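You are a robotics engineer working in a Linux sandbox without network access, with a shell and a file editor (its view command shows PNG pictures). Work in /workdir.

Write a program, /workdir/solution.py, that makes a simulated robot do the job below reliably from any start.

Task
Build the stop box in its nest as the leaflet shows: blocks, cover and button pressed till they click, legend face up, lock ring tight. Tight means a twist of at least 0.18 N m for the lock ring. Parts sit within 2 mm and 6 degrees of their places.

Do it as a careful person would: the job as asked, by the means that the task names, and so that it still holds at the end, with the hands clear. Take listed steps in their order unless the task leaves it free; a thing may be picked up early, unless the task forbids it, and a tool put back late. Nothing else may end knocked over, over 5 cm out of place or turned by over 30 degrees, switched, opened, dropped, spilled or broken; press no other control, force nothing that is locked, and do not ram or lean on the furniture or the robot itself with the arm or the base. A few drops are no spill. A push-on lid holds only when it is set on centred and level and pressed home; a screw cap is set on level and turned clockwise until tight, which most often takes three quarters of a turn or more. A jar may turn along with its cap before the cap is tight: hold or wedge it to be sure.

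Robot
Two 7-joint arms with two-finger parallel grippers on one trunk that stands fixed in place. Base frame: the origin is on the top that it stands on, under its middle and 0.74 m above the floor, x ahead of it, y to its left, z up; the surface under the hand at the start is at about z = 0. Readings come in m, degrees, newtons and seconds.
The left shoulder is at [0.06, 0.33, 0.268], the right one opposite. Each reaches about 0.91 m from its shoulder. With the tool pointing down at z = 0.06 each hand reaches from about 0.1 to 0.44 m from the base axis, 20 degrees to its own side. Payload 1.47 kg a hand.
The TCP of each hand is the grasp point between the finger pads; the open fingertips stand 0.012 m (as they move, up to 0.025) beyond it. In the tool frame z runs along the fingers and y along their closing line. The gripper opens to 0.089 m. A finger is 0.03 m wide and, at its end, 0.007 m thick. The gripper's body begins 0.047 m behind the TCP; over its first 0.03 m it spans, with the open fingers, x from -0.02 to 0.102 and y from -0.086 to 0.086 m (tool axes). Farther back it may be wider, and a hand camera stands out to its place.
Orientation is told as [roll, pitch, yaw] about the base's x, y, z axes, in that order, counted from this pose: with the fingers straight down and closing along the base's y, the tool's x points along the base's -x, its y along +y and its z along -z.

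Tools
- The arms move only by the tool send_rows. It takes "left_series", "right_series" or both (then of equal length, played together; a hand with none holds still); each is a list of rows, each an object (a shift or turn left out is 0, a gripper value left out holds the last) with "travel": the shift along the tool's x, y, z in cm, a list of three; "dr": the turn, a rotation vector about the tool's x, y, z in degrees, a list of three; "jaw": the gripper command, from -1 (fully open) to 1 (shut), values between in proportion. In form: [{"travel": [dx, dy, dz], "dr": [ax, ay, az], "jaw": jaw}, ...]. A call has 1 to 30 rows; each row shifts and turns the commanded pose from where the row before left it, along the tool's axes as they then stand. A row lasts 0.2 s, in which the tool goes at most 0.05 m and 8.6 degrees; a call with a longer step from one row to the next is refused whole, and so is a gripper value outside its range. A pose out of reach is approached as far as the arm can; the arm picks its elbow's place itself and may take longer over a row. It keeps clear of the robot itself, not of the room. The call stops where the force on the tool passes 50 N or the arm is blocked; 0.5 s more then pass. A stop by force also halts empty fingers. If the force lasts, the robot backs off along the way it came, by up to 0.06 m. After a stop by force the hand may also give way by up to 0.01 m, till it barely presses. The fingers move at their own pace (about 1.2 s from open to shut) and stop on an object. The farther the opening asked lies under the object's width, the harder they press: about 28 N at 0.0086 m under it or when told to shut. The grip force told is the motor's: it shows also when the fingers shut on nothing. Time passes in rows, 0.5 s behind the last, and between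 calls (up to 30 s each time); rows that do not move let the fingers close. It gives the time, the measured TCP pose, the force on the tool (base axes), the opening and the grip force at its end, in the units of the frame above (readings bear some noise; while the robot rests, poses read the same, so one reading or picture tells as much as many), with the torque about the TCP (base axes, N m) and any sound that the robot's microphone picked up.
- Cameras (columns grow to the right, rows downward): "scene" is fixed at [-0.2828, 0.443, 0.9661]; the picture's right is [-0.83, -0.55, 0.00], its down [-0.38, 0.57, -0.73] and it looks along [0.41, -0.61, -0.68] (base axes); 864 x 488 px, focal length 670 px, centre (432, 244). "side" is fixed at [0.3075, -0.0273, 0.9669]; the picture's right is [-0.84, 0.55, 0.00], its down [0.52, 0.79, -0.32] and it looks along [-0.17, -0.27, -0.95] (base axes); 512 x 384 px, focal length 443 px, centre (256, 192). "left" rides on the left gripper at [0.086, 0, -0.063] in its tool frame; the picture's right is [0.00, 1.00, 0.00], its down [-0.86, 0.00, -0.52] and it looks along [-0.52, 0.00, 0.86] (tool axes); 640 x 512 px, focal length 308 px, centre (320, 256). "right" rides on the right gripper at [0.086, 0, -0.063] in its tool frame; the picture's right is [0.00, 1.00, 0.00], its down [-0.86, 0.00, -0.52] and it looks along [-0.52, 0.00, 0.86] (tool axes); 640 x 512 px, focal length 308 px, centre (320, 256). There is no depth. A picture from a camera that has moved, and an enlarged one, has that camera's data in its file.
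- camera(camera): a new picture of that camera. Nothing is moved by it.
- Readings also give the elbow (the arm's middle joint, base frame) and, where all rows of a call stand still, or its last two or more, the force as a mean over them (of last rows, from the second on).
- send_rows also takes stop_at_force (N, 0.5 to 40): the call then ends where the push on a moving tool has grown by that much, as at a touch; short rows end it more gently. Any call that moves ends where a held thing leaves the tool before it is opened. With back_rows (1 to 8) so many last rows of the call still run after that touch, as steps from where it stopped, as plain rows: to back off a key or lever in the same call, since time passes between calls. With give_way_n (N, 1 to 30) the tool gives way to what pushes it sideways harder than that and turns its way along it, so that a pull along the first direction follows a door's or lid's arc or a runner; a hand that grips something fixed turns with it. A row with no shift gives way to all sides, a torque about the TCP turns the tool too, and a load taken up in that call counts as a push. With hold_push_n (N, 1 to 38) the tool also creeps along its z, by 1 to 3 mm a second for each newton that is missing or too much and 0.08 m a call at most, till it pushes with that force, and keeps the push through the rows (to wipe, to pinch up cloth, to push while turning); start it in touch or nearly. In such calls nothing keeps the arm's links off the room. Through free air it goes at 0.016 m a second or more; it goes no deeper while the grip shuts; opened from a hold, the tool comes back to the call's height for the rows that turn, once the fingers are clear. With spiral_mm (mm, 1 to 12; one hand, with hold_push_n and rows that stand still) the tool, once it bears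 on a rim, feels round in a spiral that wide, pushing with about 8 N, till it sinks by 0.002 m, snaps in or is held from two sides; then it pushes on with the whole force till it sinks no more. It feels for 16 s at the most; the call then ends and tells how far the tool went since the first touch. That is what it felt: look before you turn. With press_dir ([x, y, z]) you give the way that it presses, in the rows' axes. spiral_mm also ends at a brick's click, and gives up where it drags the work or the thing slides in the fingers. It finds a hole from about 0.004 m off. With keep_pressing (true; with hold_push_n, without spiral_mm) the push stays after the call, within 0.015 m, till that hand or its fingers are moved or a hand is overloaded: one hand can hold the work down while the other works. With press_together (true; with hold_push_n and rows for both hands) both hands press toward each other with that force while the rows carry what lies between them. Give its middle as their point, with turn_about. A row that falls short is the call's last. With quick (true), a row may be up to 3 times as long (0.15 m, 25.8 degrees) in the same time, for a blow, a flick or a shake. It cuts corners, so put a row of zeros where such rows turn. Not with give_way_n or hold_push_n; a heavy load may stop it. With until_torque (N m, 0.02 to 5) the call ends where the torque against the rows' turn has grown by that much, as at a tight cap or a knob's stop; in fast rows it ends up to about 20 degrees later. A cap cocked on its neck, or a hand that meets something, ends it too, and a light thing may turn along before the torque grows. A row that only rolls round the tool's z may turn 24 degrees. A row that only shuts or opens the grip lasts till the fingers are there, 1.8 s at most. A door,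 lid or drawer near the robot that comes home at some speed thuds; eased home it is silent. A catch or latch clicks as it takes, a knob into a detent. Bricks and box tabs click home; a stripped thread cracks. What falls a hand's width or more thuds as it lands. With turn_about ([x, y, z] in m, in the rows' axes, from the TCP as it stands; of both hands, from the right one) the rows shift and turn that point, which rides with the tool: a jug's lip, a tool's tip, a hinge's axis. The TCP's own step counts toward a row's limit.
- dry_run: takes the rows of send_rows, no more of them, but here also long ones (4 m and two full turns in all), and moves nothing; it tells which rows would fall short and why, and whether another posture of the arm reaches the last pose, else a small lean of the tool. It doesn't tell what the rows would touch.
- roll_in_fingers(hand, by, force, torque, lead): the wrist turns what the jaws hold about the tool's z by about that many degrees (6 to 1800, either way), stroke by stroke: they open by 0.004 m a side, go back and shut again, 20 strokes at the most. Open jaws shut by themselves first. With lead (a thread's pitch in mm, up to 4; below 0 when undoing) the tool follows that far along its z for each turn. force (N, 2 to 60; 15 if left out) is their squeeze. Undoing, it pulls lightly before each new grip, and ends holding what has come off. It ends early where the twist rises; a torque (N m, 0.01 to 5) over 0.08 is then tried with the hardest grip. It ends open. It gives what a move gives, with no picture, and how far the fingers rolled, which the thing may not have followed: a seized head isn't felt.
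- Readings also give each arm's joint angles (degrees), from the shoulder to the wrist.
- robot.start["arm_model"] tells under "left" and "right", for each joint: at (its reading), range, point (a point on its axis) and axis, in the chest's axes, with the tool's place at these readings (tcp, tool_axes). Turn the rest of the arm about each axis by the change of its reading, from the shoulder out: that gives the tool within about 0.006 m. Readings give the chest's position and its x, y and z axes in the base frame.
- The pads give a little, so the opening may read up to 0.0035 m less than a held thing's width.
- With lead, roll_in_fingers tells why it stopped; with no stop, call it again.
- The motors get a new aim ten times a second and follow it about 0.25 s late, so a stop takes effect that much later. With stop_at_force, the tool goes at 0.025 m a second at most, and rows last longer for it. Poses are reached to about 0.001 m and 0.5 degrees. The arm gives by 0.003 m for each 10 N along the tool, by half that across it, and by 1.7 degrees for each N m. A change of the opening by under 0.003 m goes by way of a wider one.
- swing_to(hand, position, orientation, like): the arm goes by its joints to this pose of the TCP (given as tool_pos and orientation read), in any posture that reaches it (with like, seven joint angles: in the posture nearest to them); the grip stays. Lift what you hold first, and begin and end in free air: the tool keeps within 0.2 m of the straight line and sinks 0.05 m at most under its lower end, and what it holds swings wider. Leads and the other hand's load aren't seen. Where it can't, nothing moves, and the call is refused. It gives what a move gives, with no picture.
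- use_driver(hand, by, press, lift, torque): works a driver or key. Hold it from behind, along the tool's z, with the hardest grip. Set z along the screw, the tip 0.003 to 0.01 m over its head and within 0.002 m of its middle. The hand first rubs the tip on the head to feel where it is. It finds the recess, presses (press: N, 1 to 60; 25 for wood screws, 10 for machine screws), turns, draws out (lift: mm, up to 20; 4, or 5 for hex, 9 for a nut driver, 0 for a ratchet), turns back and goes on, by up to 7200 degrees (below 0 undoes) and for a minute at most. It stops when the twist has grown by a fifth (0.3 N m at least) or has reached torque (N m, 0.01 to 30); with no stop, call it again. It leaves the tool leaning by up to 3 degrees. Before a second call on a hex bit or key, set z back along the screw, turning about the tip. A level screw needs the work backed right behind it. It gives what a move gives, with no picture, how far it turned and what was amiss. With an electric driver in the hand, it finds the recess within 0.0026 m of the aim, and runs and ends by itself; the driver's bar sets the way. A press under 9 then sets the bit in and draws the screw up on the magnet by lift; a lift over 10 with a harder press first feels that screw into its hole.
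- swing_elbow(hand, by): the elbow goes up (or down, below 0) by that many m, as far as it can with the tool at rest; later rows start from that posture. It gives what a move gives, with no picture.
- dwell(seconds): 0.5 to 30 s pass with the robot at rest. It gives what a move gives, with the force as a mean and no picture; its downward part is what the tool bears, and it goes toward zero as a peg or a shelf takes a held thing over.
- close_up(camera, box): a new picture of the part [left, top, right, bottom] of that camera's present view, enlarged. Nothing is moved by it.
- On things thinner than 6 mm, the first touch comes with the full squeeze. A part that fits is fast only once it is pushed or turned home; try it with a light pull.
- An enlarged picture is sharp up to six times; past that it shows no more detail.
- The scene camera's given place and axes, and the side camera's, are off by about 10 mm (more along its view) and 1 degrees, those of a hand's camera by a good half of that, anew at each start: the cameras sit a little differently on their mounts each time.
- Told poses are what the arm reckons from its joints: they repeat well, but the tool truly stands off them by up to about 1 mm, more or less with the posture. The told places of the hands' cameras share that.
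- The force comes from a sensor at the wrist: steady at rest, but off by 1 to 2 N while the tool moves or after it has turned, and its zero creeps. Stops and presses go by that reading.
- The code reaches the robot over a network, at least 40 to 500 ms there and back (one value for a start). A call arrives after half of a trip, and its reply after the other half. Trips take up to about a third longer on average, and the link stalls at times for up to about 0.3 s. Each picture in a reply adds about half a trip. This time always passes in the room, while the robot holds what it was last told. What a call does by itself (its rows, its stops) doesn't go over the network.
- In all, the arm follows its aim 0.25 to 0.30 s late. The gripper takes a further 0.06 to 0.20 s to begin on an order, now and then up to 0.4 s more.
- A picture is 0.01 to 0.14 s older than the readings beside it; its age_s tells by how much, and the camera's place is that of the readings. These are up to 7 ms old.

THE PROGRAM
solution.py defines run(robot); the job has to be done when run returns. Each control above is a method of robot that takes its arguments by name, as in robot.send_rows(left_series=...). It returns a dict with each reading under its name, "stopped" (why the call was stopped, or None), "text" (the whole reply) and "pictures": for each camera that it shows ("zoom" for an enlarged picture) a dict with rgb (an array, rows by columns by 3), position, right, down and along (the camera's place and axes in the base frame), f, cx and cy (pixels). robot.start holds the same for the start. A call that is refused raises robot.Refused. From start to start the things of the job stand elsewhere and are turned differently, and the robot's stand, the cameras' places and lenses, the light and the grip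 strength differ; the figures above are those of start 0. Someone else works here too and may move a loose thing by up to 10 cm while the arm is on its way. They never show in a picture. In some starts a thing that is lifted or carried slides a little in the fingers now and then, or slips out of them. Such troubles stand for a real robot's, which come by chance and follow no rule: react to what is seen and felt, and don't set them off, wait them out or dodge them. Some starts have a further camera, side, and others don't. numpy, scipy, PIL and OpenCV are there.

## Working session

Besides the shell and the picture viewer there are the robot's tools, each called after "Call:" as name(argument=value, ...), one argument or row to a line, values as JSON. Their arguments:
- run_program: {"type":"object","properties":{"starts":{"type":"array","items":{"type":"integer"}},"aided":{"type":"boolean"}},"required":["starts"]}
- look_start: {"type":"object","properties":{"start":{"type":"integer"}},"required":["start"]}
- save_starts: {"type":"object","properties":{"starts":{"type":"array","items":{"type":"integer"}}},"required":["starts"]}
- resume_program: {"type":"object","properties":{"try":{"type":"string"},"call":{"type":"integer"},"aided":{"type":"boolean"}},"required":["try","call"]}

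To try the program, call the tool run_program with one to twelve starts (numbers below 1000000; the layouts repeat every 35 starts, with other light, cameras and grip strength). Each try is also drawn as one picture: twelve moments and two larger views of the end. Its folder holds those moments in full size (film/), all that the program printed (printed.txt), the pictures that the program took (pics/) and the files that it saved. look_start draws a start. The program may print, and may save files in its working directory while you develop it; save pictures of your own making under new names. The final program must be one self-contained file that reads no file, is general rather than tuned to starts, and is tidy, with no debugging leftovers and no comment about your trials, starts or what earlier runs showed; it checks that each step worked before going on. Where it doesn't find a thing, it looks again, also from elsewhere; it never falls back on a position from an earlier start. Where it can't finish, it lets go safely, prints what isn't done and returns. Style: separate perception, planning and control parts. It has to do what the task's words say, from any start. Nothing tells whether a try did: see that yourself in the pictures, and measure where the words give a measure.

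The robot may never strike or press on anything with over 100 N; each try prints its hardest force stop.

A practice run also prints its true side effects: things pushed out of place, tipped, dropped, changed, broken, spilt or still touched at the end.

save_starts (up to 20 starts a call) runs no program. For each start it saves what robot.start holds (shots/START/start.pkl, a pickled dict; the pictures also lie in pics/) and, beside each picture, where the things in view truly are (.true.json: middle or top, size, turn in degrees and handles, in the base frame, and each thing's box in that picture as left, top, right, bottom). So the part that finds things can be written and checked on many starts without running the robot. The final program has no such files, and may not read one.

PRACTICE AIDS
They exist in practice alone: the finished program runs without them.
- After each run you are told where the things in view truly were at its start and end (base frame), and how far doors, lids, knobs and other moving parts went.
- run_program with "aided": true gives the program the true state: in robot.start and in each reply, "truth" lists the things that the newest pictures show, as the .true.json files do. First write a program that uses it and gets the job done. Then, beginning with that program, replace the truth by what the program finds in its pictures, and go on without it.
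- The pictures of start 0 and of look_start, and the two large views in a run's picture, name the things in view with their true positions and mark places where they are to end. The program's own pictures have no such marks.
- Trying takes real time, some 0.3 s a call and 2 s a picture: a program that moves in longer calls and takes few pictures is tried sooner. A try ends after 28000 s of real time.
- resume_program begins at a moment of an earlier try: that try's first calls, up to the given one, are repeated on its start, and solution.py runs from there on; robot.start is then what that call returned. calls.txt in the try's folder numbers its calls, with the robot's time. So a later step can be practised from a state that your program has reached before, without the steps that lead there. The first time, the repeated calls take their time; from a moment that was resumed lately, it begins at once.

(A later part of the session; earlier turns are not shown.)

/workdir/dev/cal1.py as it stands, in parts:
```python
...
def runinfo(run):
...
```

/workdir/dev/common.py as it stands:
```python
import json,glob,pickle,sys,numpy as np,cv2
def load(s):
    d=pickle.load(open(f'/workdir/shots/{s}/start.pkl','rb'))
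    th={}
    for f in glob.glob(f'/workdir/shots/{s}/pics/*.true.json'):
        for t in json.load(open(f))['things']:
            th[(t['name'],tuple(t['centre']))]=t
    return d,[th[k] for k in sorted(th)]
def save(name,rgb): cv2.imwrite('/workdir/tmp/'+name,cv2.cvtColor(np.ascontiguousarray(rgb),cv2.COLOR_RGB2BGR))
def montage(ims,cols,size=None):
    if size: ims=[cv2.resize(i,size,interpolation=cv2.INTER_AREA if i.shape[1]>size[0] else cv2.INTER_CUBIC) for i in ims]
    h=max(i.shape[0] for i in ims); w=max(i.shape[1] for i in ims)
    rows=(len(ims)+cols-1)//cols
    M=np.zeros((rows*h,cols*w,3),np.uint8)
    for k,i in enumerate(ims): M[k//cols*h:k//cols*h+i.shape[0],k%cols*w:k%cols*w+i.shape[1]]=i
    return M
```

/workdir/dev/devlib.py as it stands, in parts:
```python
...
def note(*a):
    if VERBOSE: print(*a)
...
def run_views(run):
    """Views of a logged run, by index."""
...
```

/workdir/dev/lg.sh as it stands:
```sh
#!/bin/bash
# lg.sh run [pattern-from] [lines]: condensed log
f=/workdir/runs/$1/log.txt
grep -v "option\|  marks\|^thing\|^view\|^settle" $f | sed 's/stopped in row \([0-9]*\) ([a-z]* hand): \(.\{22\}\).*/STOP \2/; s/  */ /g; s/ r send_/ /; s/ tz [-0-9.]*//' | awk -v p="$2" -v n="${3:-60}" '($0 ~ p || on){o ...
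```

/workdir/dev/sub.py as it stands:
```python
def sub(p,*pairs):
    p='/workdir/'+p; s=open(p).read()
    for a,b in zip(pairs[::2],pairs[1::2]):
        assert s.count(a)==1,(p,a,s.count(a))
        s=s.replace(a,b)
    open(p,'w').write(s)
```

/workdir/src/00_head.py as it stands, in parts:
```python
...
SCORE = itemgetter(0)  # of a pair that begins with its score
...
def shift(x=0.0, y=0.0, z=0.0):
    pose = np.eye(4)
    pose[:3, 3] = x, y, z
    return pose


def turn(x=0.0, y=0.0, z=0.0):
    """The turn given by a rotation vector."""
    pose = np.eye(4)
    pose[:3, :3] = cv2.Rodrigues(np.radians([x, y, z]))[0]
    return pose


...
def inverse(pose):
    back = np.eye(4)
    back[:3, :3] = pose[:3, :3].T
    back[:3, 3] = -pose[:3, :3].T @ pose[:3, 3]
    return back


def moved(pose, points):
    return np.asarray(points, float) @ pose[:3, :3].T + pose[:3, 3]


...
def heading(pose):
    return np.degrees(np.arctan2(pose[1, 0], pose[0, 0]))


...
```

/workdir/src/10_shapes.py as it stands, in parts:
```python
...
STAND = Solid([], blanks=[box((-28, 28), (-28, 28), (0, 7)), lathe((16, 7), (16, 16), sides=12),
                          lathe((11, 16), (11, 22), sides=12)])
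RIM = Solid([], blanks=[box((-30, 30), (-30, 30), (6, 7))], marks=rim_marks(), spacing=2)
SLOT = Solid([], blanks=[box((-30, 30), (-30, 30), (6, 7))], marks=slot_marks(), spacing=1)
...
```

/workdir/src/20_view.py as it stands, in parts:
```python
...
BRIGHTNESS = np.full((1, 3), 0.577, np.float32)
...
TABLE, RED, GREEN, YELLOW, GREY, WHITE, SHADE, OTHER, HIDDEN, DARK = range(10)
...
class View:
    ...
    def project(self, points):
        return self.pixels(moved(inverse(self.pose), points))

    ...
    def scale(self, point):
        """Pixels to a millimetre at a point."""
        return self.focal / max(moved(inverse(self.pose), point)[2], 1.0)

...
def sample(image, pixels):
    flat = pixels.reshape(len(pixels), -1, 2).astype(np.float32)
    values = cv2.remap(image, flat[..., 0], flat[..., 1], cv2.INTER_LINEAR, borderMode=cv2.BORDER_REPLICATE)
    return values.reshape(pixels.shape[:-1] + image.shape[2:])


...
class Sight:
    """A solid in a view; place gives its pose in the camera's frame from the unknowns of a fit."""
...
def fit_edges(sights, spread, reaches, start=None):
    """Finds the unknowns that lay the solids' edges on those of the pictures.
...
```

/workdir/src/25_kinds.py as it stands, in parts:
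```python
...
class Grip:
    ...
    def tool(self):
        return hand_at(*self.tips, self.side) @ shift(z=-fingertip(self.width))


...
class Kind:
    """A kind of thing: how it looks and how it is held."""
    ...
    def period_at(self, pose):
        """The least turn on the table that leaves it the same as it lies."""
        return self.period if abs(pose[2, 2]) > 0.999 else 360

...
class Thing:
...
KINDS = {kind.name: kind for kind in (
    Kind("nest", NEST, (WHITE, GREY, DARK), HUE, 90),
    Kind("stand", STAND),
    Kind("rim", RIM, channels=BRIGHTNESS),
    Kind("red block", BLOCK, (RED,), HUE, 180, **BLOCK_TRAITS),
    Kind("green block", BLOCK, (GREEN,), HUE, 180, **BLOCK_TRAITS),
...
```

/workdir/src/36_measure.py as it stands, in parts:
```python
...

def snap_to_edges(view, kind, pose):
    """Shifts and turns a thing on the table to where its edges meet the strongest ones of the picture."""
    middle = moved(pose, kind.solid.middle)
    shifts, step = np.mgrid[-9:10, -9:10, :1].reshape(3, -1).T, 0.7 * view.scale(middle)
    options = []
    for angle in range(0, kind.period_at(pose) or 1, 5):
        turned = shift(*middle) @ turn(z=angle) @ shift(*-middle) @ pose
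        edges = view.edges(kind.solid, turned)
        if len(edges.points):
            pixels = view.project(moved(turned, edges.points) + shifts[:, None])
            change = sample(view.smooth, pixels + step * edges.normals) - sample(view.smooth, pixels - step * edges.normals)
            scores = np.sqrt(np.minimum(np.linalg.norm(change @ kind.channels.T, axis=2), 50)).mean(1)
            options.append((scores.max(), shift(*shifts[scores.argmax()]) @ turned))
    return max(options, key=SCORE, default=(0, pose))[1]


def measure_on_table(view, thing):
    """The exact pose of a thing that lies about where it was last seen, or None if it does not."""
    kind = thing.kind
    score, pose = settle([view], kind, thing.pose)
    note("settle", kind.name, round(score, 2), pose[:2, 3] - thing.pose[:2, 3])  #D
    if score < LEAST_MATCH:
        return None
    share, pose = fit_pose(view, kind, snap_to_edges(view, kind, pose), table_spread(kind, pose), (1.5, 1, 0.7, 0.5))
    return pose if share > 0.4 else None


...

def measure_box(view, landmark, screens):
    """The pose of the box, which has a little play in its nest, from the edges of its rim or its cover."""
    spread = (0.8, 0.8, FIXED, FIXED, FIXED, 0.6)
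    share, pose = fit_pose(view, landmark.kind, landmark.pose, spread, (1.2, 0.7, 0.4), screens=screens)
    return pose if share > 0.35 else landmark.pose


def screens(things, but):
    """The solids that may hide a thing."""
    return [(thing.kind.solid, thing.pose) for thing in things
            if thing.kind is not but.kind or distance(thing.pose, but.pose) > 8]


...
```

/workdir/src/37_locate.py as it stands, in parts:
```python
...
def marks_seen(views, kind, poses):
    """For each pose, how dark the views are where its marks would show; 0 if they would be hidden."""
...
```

```bash
cd /workdir; dev/lg.sh 033_start46 "^STEP ring" 62 | cut -c1-150; sed -n '/^STEP ring/,/^STEP button/p' runs/033_start46/log.txt | grep "^view\|^locate\|^LEAD" | tr '\n' ';' | cut -c1-900
```

```text
STEP ring
GRASP ring right [ 436.13 -205.38 0. 0. ] lean 0 tool [ 436.13 -205.38 26.44 150. ] tilt 0 32.8 47.8 True cost -14
 346.2  1 [ 333.3 -365.4 149.5 0.1] F [ 0.5 0.1 -0.5] gap 70.7 0.0 J [-34 0 161 -7]
 347.4  1 [ 333.4 -365.3 149.4 0.1] F [0.6 0.2 0. ] gap 47.5 0.0 J [-34 0 161 -7]
 348.9 r swing 0 [ 243.8 -364.2 149.9 -0.2] F [0.1 0.1 0.2] gap 47.5 0.1 J [-63 -8 174 -3]
 352.2 r swing 0 [ 436.5 -205.4 149.8 150. ] F [-2.5 -0.7 0.9] gap 47.5 0.1 J [ -8 -1 139 -132]
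 353.6  3 [ 436.2 -205.6 81.1 149.9] F [-2.3 -1.2 0.5] gap 47.5 0.0 J [ 1 -1 143 -132]
fit ring [-0.16 0.46 -0. 0. 0. -0. ] 0.93
 355.0  1 [ 436. -207.9 81.5 149.9] F [-2.3 -0.9 0.4] gap 47.5 0.1 J [ 1 -1 144 -132]
 357.9  11 [ 435.8 -208. 26.6 149.9] F [ 0.4 0. -0.1] gap 47.5 0.1 J [ 10 -1 145 -132]
 359.1  1 [ 435.7 -208.1 26.5 149.9] F [-0.1 0.3 0.1] gap 22.3 0.1 J [ 10 -1 145 -132]
 360.6  1 [ 435.7 -208.1 26.5 149.9] F [-0.3 0. 0.1] gap 47.5 0.0 J [ 10 -1 145 -132]
 362.1  4 [ 435.7 -208. 81.4 149.9] F [ 0.3 0.1 -0.2] gap 47.5 0.1 J [ 1 -1 144 -132]
MISHAP the fingers did not get hold of the ring
LEAD ring [ 435.97 -207.92 15. ]
 363.8  3 [ 435. -208.1 150.3 149.9] F [ 0. 0.3 -0.6] gap 47.5 0.1 J [ -8 0 140 -132]
 365.6  1 [ 435.2 -208.1 150.2 149.9] F [-0.3 0. -0.7] gap 88.7 0.2 J [ -8 0 140 -132]
 371.0 r swing 0 [ 339.4 -194.4 150. -59.9] F [ 2.7 0.6 -0.5] gap 88.7 0.0 J [-26 1 156 97]
 372.3 r swing 0 [ 430.6 -197.3 150.2 -59.9] F [ 2.7 0.6 -0.4] gap 88.7 0.2 J [ -9 -3 141 91]
 373.5  2 [ 429.5 -196.7 104.3 -59.9] F [ 2.5 0.8 -0.7] gap 88.7 0.1 J [ -3 -2 144 93]
 374.9  2 [ 429.4 -197. 149.8 -59.9] F [ 2.6 0.6 -0.6] gap 88.7 0.1 J [ -9 -2 141 91]
 376.3 r swing 0 [ 339.7 -194.2 150.5 -59.9] F [ 2.2 0.4 -0.6] gap 88.7 0.1 J [-26 1 155 97]
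 379.9 r swing 0 [ 436.5 -110.2 224.3 90. ] F [1.1 0.1 0.6] gap 88.7 0.0 J [ 6 2 110 -44]
 382.7 r swing 0 [ 436.1 -208.1 165. 149.8] F [-0.1 0.1 -0.7] gap 88.7 0.0 J [ -9 -1 138 -132]
locate ring 0.00 flat 0.00 [ 435.97 -207.92 15. ] lean 6.4 0.0
 386.2 r swing 0 [ 345.5 -207.5 165. 149.8] F [ 0.3 0.2 -0.4] gap 88.7 0.2 J [ -27 -1 153 -126]
 389.4 r swing 0 [ 412.1 -222.2 212.6 29.8] F [ 2.6 0.7 -0.7] gap 88.7 0.1 J [-24 1 145 -15]
 391.6 r swing 0 [363.5 -82.9 323.2 120. ] F [ 0.8 -0.1 0. ] gap 88.7 0.1 J [-11 2 115 -64]
LEAD ring [363.14 -66.34 23. ]
 397.1 r swing 0 [362.9 -53.6 150. -89.9] F [ 1.8 0.4 -0.6] gap 88.7 0.1 J [ -1 9 131 139]
 398.3  2 [363. -53.9 111.7 -89.8] F [ 1.9 0.4 -0.8] gap 88.7 0.0 J [ 3 9 134 140]
 399.6  2 [362.8 -53.9 149.6 -89.8] F [ 2. 0.5 -0.7] gap 88.7 0.1 J [ -1 9 131 139]
 402.9 r swing 0 [352.2 -72.6 150.1 29.9] F [ 3.2 1.2 -0.8] gap 88.7 0.0 J [-14 0 148 14]
 404.2  2 [352.1 -72.8 112.3 29.9] F [ 2.5 0.7 -0.7] gap 88.7 0.1 J [ -9 0 150 15]
 405.5  2 [352. -72.4 150.3 29.8] F [ 2.4 1. -0.5] gap 88.7 0.1 J [-14 1 148 14]
 409.0 r swing 0 [373.7 -73. 149.5 150.2] F [-0.1 0.3 -0.7] gap 88.7 0.1 J [ -4 -5 134 -120]
 410.2  2 [373.9 -72.7 111.7 150.1] F [ 0.1 0.1 -0.6] gap 88.7 0.0 J [ 0 -4 137 -121]
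locate ring 1.07 flat 1.16 [359.85 -59.2 10.32] lean 33.4 0.0
GRASP ring right [358.97 -59.38 -0. -76.96] lean 0 tool [358.97 -59.38 26.44 43.04] tilt 0 32.8 47.8 True cost 47
 415.9  2 [373.7 -73. 150.5 150.2] F [ 0.3 -0.1 -0.2] gap 88.7 0.1 J [ -4 -4 134 -120]
 417.6  1 [373.8 -73. 150.2 150.1] F [ 0.2 -0.3 -0.3] gap 47.5 0.0 J [ -4 -4 134 -120]
 420.8 r swing 0 [358.9 -59.5 149.7 42.9] F [ 2.5 0.9 -0.4] gap 47.5 0.0 J [ -6 6 138 -2]
 422.1  3 [359.1 -59.7 81.4 43. ] F [ 2.7 0.5 -0.5] gap 47.5 0.1 J [ 2 6 142 -1]
fit ring [ 0.13 1.11 -0. -0. -0. -0. ] 0.52
 425.9  1 [356. -61.4 81.8 43. ] F [ 2.5 0.9 -0.5] gap 47.5 0.1 J [ 1 6 142 -1]
 429.1  11 [355.7 -61.3 27.8 43. ] F [-0.3 0. 1.1] gap 47.5 0.5 J [ 10 2 144 0] STOP the force on the tool 
 431.1  1 [356.8 -61.2 29.5 42.8] F [ 0.4 -1.9 4.6] gap 30.1 23.7 J [ 10 2 144 0]
 432.3  4 [356.7 -61.4 29.8 42.8] F [0.4 0.5 0.5] gap 30.1 24.2 J [ 10 2 144 0] STOP the force on the tool 
 433.5  5 [355.4 -62.7 32.9 42.8] F [ 0.4 -0.2 0.9] gap 30.1 23.8 J [ 9 2 144 -1] STOP the force on the tool 
 434.6 r swing 0 [354.7 -63.2 34.5 42. ] F [ 0.5 -0.1 0.1] gap 30.1 24.1 J [ 9 2 144 0] stopped (right hand): the force on the tool passed its limit a
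MISHAP the hand did not get over the box
 435.7  5 [354.8 -63.7 35. 42. ] F [ 0.9 -0.2 -0.6] gap 30.1 23.4 J [ 9 2 144 0] STOP the force on the tool 
 436.7 r swing 0 [354.5 -63.8 35.1 41.6] F [ 0.2 0.4 -0.5] gap 30.1 24.1 J [ 8 2 144 0] stopped (right hand): the force on the tool passed its limit a
 437.9  5 [353.8 -64.4 37.1 41.5] F [-0.2 -0.5 0.1] gap 30.1 23.9 J [ 8 2 144 0] STOP the force on the tool 
 438.9 r swing 0 [353.4 -64.7 37.4 41.8] F [ 0.2 1. -0.4] gap 30.1 23.2 J [ 8 2 145 0] stopped (right hand): the force on the tool passed its limit at
 440.0  5 [353.1 -64.9 37.6 41.8] F [ 1. 0.2 -0.2] gap 30.1 24.3 J [ 8 2 145 0] STOP the force on the tool 
 441.1 r swing 0 [352.8 -64.8 37.8 41.4] F [ 0.9 0.7 -0.4] gap 30.1 23.9 J [ 8 2 145 2] stopped (right hand): the force on the tool passed its limit a
 442.2  5 [352.9 -64.8 38.8 41.3] F [ 0.8 -0.3 -0.1] gap 30.1 23.7 J [ 8 3 144 2] STOP the force on the tool 
 443.4 r swing 0 [345.7 -78.6 70. 41. ] F [0.1 0.5 1. ] gap 22.9 0.2 J [ 0 3 148 1] stopped (right hand): the held thing left the tool; the commanded 
 444.6  1 [343.9 -80.3 68.2 41.1] F [0.2 0.3 0.2] gap 0.0 19.4 J [ 0 3 148 1]
 446.1  1 [343.9 -80.3 68.2 41.1] F [0.1 0.3 0. ] gap 34.0 0.1 J [ 0 3 148 1]
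SLIPPED ring
view 30;LEAD ring [ 435.97 -207.92   15.  ];view 31;view 32;view 33;locate ring 0.00 flat 0.00 [ 435.97 -207.92   15.  ] lean 6.4 0.0;view 34;view 35;LEAD ring [363.14 -66.34  23.  ];view 36;view 37;view 38;locate ring 1.07 flat 1.16 [359.85 -59.2   10.32] lean 33.4 0.0;view 39;LEAD ring [343.8  -80.73  15.  ];view 40;view 41;view 42;locate ring 1.00 flat 1.04 [359.15 -58.14  11.52] lean 40.6 0.0;view 43;view 44;LEAD ring [358.67 -60.36   3.  ];view 45;view 46;view 47;locate ring 0.87 flat 1.05 [358.87 -58.98   8.45] lean 37.7 0.0;LEAD ring [ 361.23 -153.95    3.  ];view 48;view 49;view 50;locate ring 1.69 flat 1.70 [ 361.09 -152.26    5.19] lean 0.4 0.0;view 51;view 52;view 53;view 54;
```

```bash
cd /workdir; for s in 36 38 66; do echo "== $s"; sed -n '/^STEP gland/,/^STEP cover/p' runs/033_start$s/log.txt | grep "^    " | sed 's/  */ /g' | awk '{for(i=1;i<=NF;i++) if($i=="gap") printf "%s:%s/%s ", $1, $(i+1), $(i+2)}' | cut -c1-1300; echo; done; dev/lg.sh 033_start49 "^STEP gland" 900 | awk '/MISHAP/{n++} n==1' | grep -A2 "^insert" | grep -v "^--" | sed 's/J \[.*//' | awk '/^insert/{printf "\n%s", $NF; next} {match($0,/F \[[^]]*\]/); printf "  %s", substr($0,RSTART,RLENGTH)}' | tail -28 | tr '\n' ';' | cut -c1-1500
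```

```text
== 36
153.7:44.0/0.0 154.7:50.1/0.0 157.3:50.1/0.1 158.6:50.1/0.0 162.4:50.1/0.0 163.6:38.1/0.0 169.9:38.1/0.0 171.1:38.1/0.1 173.3:38.1/0.0 174.8:38.1/0.0 177.8:38.1/0.0 179.2:22.7/21.0 180.7:22.7/20.6 182.0:22.7/20.3 183.2:22.7/20.3 187.7:22.1/23.2 188.9:22.1/23.3 190.1:22.1/23.1 191.1:22.1/23.1 194.8:21.3/22.4 195.9:21.3/21.9 196.7:21.3/22.5 197.5:21.3/22.0 198.9:20.4/20.3 200.0:20.4/20.1 200.8:20.4/19.5 201.6:20.4/20.1 203.3:20.4/19.7 204.4:20.4/19.3 205.2:20.4/19.6 206.0:20.4/20.1 207.2:19.9/20.1 208.2:19.9/19.6 209.1:19.9/20.0 209.9:19.9/19.7 211.0:19.9/19.7 212.1:19.9/20.0 212.9:19.9/19.6 213.7:19.9/19.9 215.4:19.9/20.3 216.4:19.9/19.3 217.2:19.9/20.1 218.1:19.9/19.3 219.3:19.9/20.3 220.4:19.9/19.5 221.2:19.9/20.1 222.2:19.9/19.4 223.0:19.9/19.1 224.0:19.9/19.8 228.0:19.9/19.4 229.0:19.9/20.2 229.8:19.9/19.9 230.7:19.9/19.7 231.9:19.9/19.6 233.0:19.9/19.3 233.8:19.9/19.7 234.6:19.9/19.5 235.8:19.9/19.9 236.9:19.9/19.7 237.7:19.9/19.9 238.5:19.9/19.7 239.8:19.9/20.0 240.8:19.9/19.5 241.6:19.9/19.5 242.4:19.9/19.5 244.1:19.9/19.4 245.1:19.9/19.6 245.9:19.9/19.4 246.8:19.9/19.5 247.9:19.9/19.5 248.9:19.9/19.8 249.7:19.9/18.8 250.5:19.9/19.4 251.7:19.9/19.2 252.7:19.9/19.2 253.5:19.9/19.4 254.5:19.9/19.8 255.3:19.9/20.0 256.3:19.9/19.7 259.8:19.9/19.7 260.9:19.9/18.7 261.7:19.9/19.8

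== 38
189.9:43.9/0.1 191.0:38.1/0.0 192.2:38.1/0.0 196.5:38.1/0.0 198.1:38.1/0.1 200.5:38.1/0.0 202.0:38.1/0.0 203.3:38.1/0.1 204.7:38.1/0.1 206.4:38.1/0.0 209.5:38.1/0.0 210.9:22.8/24.1 212.4:22.8/23.9 213.7:22.8/23.7 216.2:22.8/23.3 217.4:22.8/24.2 218.7:22.8/23.4 219.8:22.8/23.3 223.3:22.8/23.6 224.4:22.8/22.9 225.3:22.8/23.7 226.1:22.8/23.3 227.9:22.8/23.4 229.1:22.8/23.7 229.9:22.8/23.3 230.8:22.8/23.3 232.0:22.8/23.6 233.2:22.8/23.5 234.0:22.8/22.6 234.9:22.8/23.6 236.5:22.8/23.4 237.6:22.8/23.3 238.4:22.8/23.7 239.3:22.8/23.1 240.7:22.8/23.4 241.8:22.8/23.2 242.7:22.8/22.9 243.5:22.8/23.3 245.0:22.8/23.1 246.1:22.8/23.0 247.0:22.8/23.1 247.9:22.8/23.1 249.3:22.8/22.9 250.4:22.8/23.2 251.2:22.8/22.9 252.3:22.8/23.2 253.2:22.8/23.2 254.3:22.8/23.4 258.1:22.8/23.4 259.2:22.8/23.4 260.1:22.8/23.4 261.0:22.8/23.2 262.3:22.8/23.0 263.4:22.8/23.3 264.3:22.8/23.0 265.1:22.8/23.4 266.6:22.8/23.4 267.8:22.8/23.5 268.6:22.8/22.9 269.5:22.8/22.9 271.1:22.8/23.6 272.3:22.8/23.6 273.1:22.8/22.9 274.0:22.8/23.0 275.2:22.8/22.5 276.4:22.8/23.2 277.3:22.8/22.7 278.1:22.4/23.4 280.1:22.4/23.0 281.2:22.4/22.9 282.1:22.4/23.2 282.9:22.4/23.1 284.1:22.4/22.9 285.2:22.4/22.5 286.2:22.4/22.6 287.2:22.4/22.5 288.1:22.4/22.7 289.2:22.4/22.6 292.9:22.4/22.7 294.1:22.4/22.6 294.9:22.4/22.1 296.0:22.4/23.1

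== 66
180.3:44.1/0.1 181.6:38.1/0.0 183.9:38.1/0.0 186.2:38.1/0.0 188.1:38.1/0.1 191.2:38.1/0.0 192.7:22.7/24.6 194.2:22.7/23.9 195.6:22.7/24.6 200.1:22.7/23.9 201.4:22.7/23.9 202.9:22.7/24.1 204.1:22.7/23.6 207.8:22.7/24.4 209.0:22.7/24.0 209.9:22.7/24.4 210.8:22.4/22.8 212.3:22.4/22.2 213.5:22.4/22.4 214.4:22.4/22.7 215.3:22.4/23.5 216.7:22.4/22.7 217.9:22.4/23.3 218.8:22.4/23.2 219.7:22.4/22.5 221.2:22.4/23.0 222.3:22.4/22.5 223.2:22.4/22.5 224.1:22.4/23.0 225.6:22.4/22.4 226.7:22.4/22.5 227.7:22.4/22.5 228.6:22.4/22.7 230.2:22.4/22.8 231.4:22.4/22.1 232.3:22.4/22.8 233.2:22.4/22.2 234.4:22.0/23.8 235.6:22.0/27.5 236.5:22.0/27.2 237.6:22.0/27.1 238.5:22.0/27.7 240.2:22.0/27.9 242.8:22.0/27.3 244.5:22.0/27.6 247.0:22.0/27.6 248.7:22.0/27.7 250.8:38.5/0.1 252.3:38.5/0.0 253.9:38.5/0.2 255.6:88.9/0.0 259.1:88.9/0.0 260.4:88.9/0.0 261.8:88.9/0.1 265.2:88.9/0.0 266.5:88.9/0.0 267.9:88.9/0.1 271.3:88.9/0.0 272.6:88.9/0.1 280.5:88.9/0.1 282.2:38.8/0.0 285.6:38.8/0.1 287.1:38.8/0.0 288.9:38.8/0.0 292.1:38.8/0.0 293.6:22.7/24.9 295.1:22.7/24.8 296.4:22.7/24.9 298.2:22.7/24.4 299.5:22.7/25.1 300.8:22.7/24.5 302.0:22.7/25.1 305.7:22.7/24.5 306.9:22.7/24.3 307.8:22.7/24.4 308.7:22.7/25.2 309.9:22.7/24.5 311.1:22.7/24.9 312.0:22.7/24.5 312.9:22.7/24.9 316.5:22.7/24.7 317.8:38.5/0.0 319.3:38.5/0.

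;21.3  F [ 0.1 -0.6 0. ]  F [ 0.1 0.3 -0.2];14.9  F [-0.5 0. -0.7]  F [-0.6 0.2 -1.1];17.8  F [ 0. -0.4 -0.4]  F [-1.6 -0.4 -0.7];17.1  F [-3.5 -0.4 0.6]  F [-1.1 0.1 -1.4];15.4  F [ 0.2 -0.5 -0.6]  F [-0.5 0. -0.5];17.5  F [-1.7 -3.1 0.3]  F [-2.1 -1.9 -0.6];19.9  F [-1.8 -1.8 -0.1]  F [-1.7 -1.5 -0.6];23.3  F [ 0.2 -0.1 0.3]  F [0. 0.1 0. ];21.1  F [-0.1 -0.2 -0.4]  F [-0.1 -0.4 -0.1];23.9  F [-0.1 -0.2 0.6]  F [ 0.1 -0.2 -0.2];20.5  F [ 0. -0.3 -0.2]  F [-0.1 -0.4 -0.7];15.9  F [ 0.3 -0.4 -0.9]  F [-0.4 0.2 -1.2];17.9  F [-4.7 -1. 0.7]  F [-2.9 -0.4 -1.7];21.1  F [-3.1 -5.3 0.9]  F [-2.1 -1.7 -0.2];32.3  F [ 0. -0.1 -0.3]  F [ 0.2 -0.1 -0.5];23.1  F [0.1 0. 0.3]  F [ 0.1 0. -0.1];23.6  F [ 0.1 -0.8 0.1]  F [-0.1 -1.2 -0.4];23.4  F [-0.1 -0.4 -0.1]  F [ 0.1 -0.2 -0.1];22.2  F [0.3 0.1 0.1]  F [-0.2 0.3 -0.2];23.0  F [ 0.1 -0.9 0.2]  F [ 0. -2. -0.3];23.8  F [ 1. -5. 0.7]  F [ 0.1 -0.8 -0.6];22.7  F [-0.1 -0.2 0.1]  F [-0.1 -0.2 -0.5];22.6  F [ 1.8 -6.7 2. ]  F [ 0.8 -2.9 0.4];23.7  F [ 0.4 -4.8 1. ]  F [ 0. -0.8 -0.6];23.5  F [ 0. -0.2 0. ]  F [-0.1 -0.5 0. ];24.0  F [ 0.7 -5.3 1.1]  F [-0.4 -1.3 -0.4];26.9  F [ 0.9 -3.6 0.4]  F [ 0.1 0.1 -0.9]
```

```bash
cd /workdir/dev; cat > y1.py <<'E'
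from devlib import *
k=KINDS['legend']
for run in sorted(os.path.basename(p) for p in glob.glob('/workdir/runs/033_*')):
    V,get=run_views(run); out=run
    for i,x in enumerate(V):
        for n,T in x.get('items',[]):
            if n=='legend':
                v=get(i); A=np.arange(-30,30.1,1); m=marks_seen([v],k,[T@turn(z=a) for a in A])
                out+=' | %d z%.0f %.0f (%.2f)'%(i,T[2,3],heading(T)+A[m.argmax()],m.max())
    print(out)
E
python3 y1.py
```

```text
033_start36 | 38 z16 -88 (-0.08) | 39 z96 -88 (0.36) | 40 z62 -89 (0.31)
033_start38 | 34 z16 -89 (0.51) | 35 z96 -89 (0.51) | 36 z62 -89 (0.51)
033_start40 | 27 z16 -89 (0.14) | 28 z96 -90 (0.30) | 29 z62 -89 (-0.14)
033_start46 | 27 z16 -89 (0.17) | 28 z96 -90 (0.32) | 29 z62 -92 (0.27)
033_start49
033_start50 | 26 z16 -89 (0.45) | 27 z97 -89 (0.48) | 28 z62 -88 (0.47)
033_start51 | 29 z16 -89 (0.42) | 30 z96 -89 (0.47) | 31 z96 -91 (0.47) | 32 z96 -89 (0.48) | 33 z0 -88 (0.44) | 34 z96 -88 (0.47) | 35 z96 -88 (0.47) | 36 z96 -89 (0.46) | 37 z62 -84 (0.29)
033_start54 | 36 z16 -89 (0.27) | 37 z97 -88 (0.37) | 38 z62 -91 (0.32)
033_start58 | 40 z16 -89 (0.15) | 41 z96 -89 (0.40) | 42 z62 -91 (0.31)
033_start62 | 31 z16 -89 (0.43) | 32 z96 -89 (0.47) | 33 z62 -89 (0.50)
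033_start66 | 33 z16 -89 (0.44) | 34 z96 -88 (0.46) | 35 z62 -89 (0.47)
033_start68 | 31 z16 -89 (0.20) | 32 z97 -90 (0.33) | 33 z62 -90 (0.28)
```

```bash
cd /workdir/dev; cp -r ../src ../tmp/src_033; cat > /tmp/e.py <<'E'
from sub import sub
s=open('/workdir/src/36_measure.py').read()
a=s.index('def snap_to_edges'); b=s.index('def measure_on_table')
s=s[:a]+'''def edge_contrasts(view, thing, shifts, step, screens=()):
    """For each shift of a thing and each point of its edges: the change of colour over a step (mm) to both sides."""
    edges = view.edges(thing.kind.solid, thing.pose, screens)
    if not len(edges.points):
        return np.zeros((len(shifts), 1))
    pixels = view.project(moved(thing.pose, edges.points) + shifts[:, None])
    across = step * view.scale(thing.middle) * edges.normals
    change = sample(view.smooth, pixels + across) - sample(view.smooth, pixels - across)
    return np.sqrt(np.minimum(np.linalg.norm(change @ thing.kind.channels.T, axis=2), 50))


def level_shifts(reach, count):
    return np.mgrid[-reach:reach:count * 1j, -reach:reach:count * 1j, :1].reshape(3, -1).T


def snap_to_edges(view, kind, pose):
    """Shifts and turns a thing on the table to where its edges meet the strongest ones of the picture."""
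    middle, shifts, options = moved(pose, kind.solid.middle), level_shifts(9, 19), []
    for angle in range(0, kind.period_at(pose) or 1, 5):
        turned = shift(*middle) @ turn(z=angle) @ shift(*-middle) @ pose
        scores = edge_contrasts(view, Thing(kind, turned), shifts, 0.7).mean(1)
        options.append((scores.max(), shift(*shifts[scores.argmax()]) @ turned))
    return max(options, key=SCORE)[1]


'''+s[b:]
a=s.index('def measure_box'); b=s.index('def screens')
s=s[:a]+'''def measure_box(view, nest, landmarks, things):
    """The pose of the box, which has a little play in its nest, from the edges of its landmarks.

    The landmarks, and the things that may hide them, are given as they stand when the box is centred.
    """
    shifts = level_shifts(3.3, 23)
    contrasts = np.hstack([edge_contrasts(view, mark, shifts, 0.4, screens(things, mark)) for mark in landmarks])
    start = shift(*shifts[np.argmax(contrasts.mean(1) - 0.03 * (shifts ** 2).sum(1))]) @ nest

    def box(values):
        return start @ shift(*values[:2]) @ turn(z=values[2])

    def place(mark, values):
        return inverse(view.pose) @ box(values) @ inverse(nest) @ mark.pose

    sights = [Sight(view, mark.kind.solid, partial(place, mark), mark.kind.channels, screens(things, mark))
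              for mark in landmarks]
    values, shares = fit_edges(sights, (0.6, 0.6, 0.6), (0.8, 0.6, 0.4))
    note("box", view.tool[:3, :3].T @ (box(values) - nest)[:3, 3], "yaw %.1f" % values[2], np.array(shares))  #D
    return box(values) if max(shares) > 0.45 else nest


'''+s[b:]
open('/workdir/src/36_measure.py','w').write(s)
sub('src/25_kinds.py','''    Kind("stand", STAND),
    Kind("rim", RIM, channels=BRIGHTNESS),
''','''    Kind("stand", STAND, (DARK,)),
    Kind("rim", RIM, channels=BRIGHTNESS),
    Kind("slot", SLOT, channels=BRIGHTNESS),
''')
E
PYTHONPATH=.:$PYTHONPATH python3 /tmp/e.py; cat > cal2.py <<'E'
from cal1 import *
import devlib
BL=[('red block',-16.2),('green block',0),('red block',16.2)]
def runinfo2(run):
    L=open(f'/workdir/runs/{run}/log.txt').read().split('\n'); i=-1; k=-1; aims=[]; last=None
    for l in L:
        if l.startswith('view'): i=int(l.split()[1])
        if l.startswith('STEP'): k+=1
        if k>=0 and (l.startswith('fit rim') or l.startswith('box') or l.startswith('fit cover') and k>4) and not any(a[0]==k for a in aims): aims.append((k,i))
    return aims
def scene(k,nest,v):
    seated=[Thing(KINDS[n],nest@shift(x,0,10)) for n,x in BL[:k]]
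    if k>3: seated.append(Thing(KINDS['gland'],nest@shift(32.5,0,14.5)))
    for kk,n,z in ((4,'cover',29),(5,'legend',62),(6,'ring',65)):
        if k>kk: seated.append(Thing(KINDS[n],nest@shift(z=z)))
    held=[Thing(KINDS[n],T) for n,T in v.info.get('items',[])]
    marks=[t for t in seated if t.kind.name=='cover'] or [Thing(KINDS['rim'],nest),Thing(KINDS['slot'],nest)]+seated[:3]
    return marks,seated+held
def one(run,mount=None,nest=None):
    cal,_,n0=runinfo(run); nest=n0 if nest is None else nest; V,get=run_views(run); out=run[2:3]+'/'+run[9:].ljust(3); D=[]
    for k,i in runinfo2(run):
        v=get(i,mount); marks,things=scene(k,nest,v); N=[]; devlib.note=lambda *a: N.append(a)
        b=measure_box(v,nest,marks,things); d=N[-1][1]
        out+='|%d %4.1f %4.1f %.1f'%(k,d[0],d[1],N[-1][3].max()); D.append((k,*d[:2],N[-1][3].max()))
    return out,D
if __name__=='__main__':
    for o,_ in Pool(2).map(one,sorted(os.path.basename(p) for p in glob.glob('/workdir/runs/03[03]_*'))): print(o)
E
OMP_NUM_THREADS=1 python3 cal2.py
```

```text
0/0  |0  0.4  0.3 1.0|1  0.4  0.6 1.0|2  0.0  0.5 1.0|3  0.7 -0.2 1.0|4 -0.8  0.3 0.8|5 -0.9  0.2 1.0|6 -0.6  0.4 1.0|7 -0.6  0.1 1.0
0/11 |0  0.3  0.3 1.0|1  0.4 -0.3 0.9|2  0.3 -0.2 0.7|3 -0.4  0.1 1.0|4 -0.9  0.5 1.0|5 -0.5  0.6 1.0|6 -0.6  0.5 1.0|7 -0.9 -0.2 1.0
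0/14 |0  1.3  0.1 1.0|1  0.1 -0.1 0.9|2 -0.0 -0.3 0.8|3  0.3  0.3 1.0|4  0.8  0.5 0.9|5  0.1  0.5 0.9|6  0.2  0.4 1.0|7 -0.5  0.5 1.0
0/23 |0  0.3  0.1 1.0|1  0.3 -0.4 1.0|2  0.4 -0.5 1.0|3 -0.2 -0.2 1.0|4  0.2 -0.3 0.8|5 -0.2 -0.1 1.0|6 -0.2  0.1 1.0|7 -0.4  0.1 1.0
0/3  |0  0.1  0.1 1.0|1 -0.0  0.6 1.0|2 -0.0  0.6 1.0|3 -0.4 -0.4 1.0|4 -0.5 -0.2 0.8
0/30 |0 -0.2 -0.7 0.9|1 -1.1 -0.6 0.8|2 -0.9 -0.6 1.0|3 -0.1  0.4 1.0|4 -0.2  0.1 0.9|5 -0.9 -0.7 1.0|6 -0.4 -0.6 1.0|7 -0.3 -0.5 1.0
3/36 |0  1.6  0.2 1.0|1  1.5 -0.2 1.0|2  1.5  0.1 1.0|3  1.0 -0.5 0.7|4  0.8  0.3 0.8|5  0.5  0.9 1.0|6  0.7  1.0 1.0|7  0.5  0.5 1.0
3/38 |0  0.4  0.4 1.0|1  0.4  0.4 1.0|2 -0.7  0.4 0.8|3  0.4 -0.0 1.0|4  0.4  0.2 0.8|5 -0.7  0.4 1.0|6 -0.5  0.7 1.0
3/40 |0 -0.1 -0.1 1.0|1 -0.4 -0.2 1.0|2 -0.3 -0.2 1.0|3 -0.1  0.3 1.0|4 -0.4  0.2 0.8|5 -0.5 -0.1 1.0|6 -0.6 -0.4 1.0|7 -0.4  0.2 0.9
3/46 |0  0.8  0.2 1.0|1  0.5 -0.1 1.0|2  0.3 -0.3 0.8|3 -0.5 -0.3 1.0|4 -0.3  1.0 0.8|5 -0.7  0.9 1.0|6 -0.6  0.8 1.0|7 -0.9  0.3 1.0
3/49 |0  0.1  0.2 1.0|1 -0.1 -0.2 1.0|2 -0.5 -0.1 0.8|3 -0.2 -0.3 1.0
3/50 |0  1.2  0.2 1.0|1  0.5  0.1 0.9|2  0.2  0.2 0.8|3 -0.7  0.1 0.8|4  0.0  0.9 0.8|5 -0.8  0.2 1.0|6 -0.5  0.3 1.0|7 -1.1  0.3 1.0
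3/51 |0  1.9  0.1 0.7|1  1.2  0.5 0.8|2  1.0  0.2 0.8|3  1.4 -0.3 1.0|4  1.7  0.4 0.9|5  0.5 -0.2 1.0|6  0.4  0.0 1.0|7  0.6 -0.2 1.0
3/54 |0  0.7  0.6 1.0|1  0.9  0.0 0.9|2  1.2 -0.1 1.0|3  0.5  0.0 1.0|4  0.5  0.2 0.9|5 -0.2 -0.1 1.0|6 -0.1 -0.3 1.0|7 -0.3 -0.0 1.0
3/58 |0  1.1  0.3 1.0|1  1.2 -0.1 1.0|2  1.0 -0.0 1.0|3 -0.3  0.1 1.0|4  0.2  0.8 0.9|5 -0.8  0.9 1.0|6 -0.8  1.0 1.0|7 -0.4  0.6 1.0
3/62 |0  0.2  0.1 1.0|1  0.4  0.1 1.0|2 -0.1 -0.1 0.8|3 -0.6 -0.2 1.0|4 -0.3  0.2 0.9|5 -0.8  0.5 1.0|6 -0.8  0.5 1.0|7 -0.8 -0.2 1.0
3/66 |0  0.9  0.3 1.0|1  0.3  0.0 1.0|2  0.4  0.1 0.8|3 -0.0 -0.3 1.0|4 -0.9  0.6 0.8|5 -0.8 -0.2 1.0|6 -1.0 -0.2 1.0|7 -0.8 -0.1 1.0
3/68 |0 -0.1  0.4 1.0|1 -0.3  0.2 1.0|2 -0.6 -0.2 1.0|3 -1.3 -0.2 1.0|4  0.0 -0.5 0.8|5 -0.6 -0.5 1.0|6 -0.2 -0.6 0.9|7 -0.5 -0.3 1.0
```

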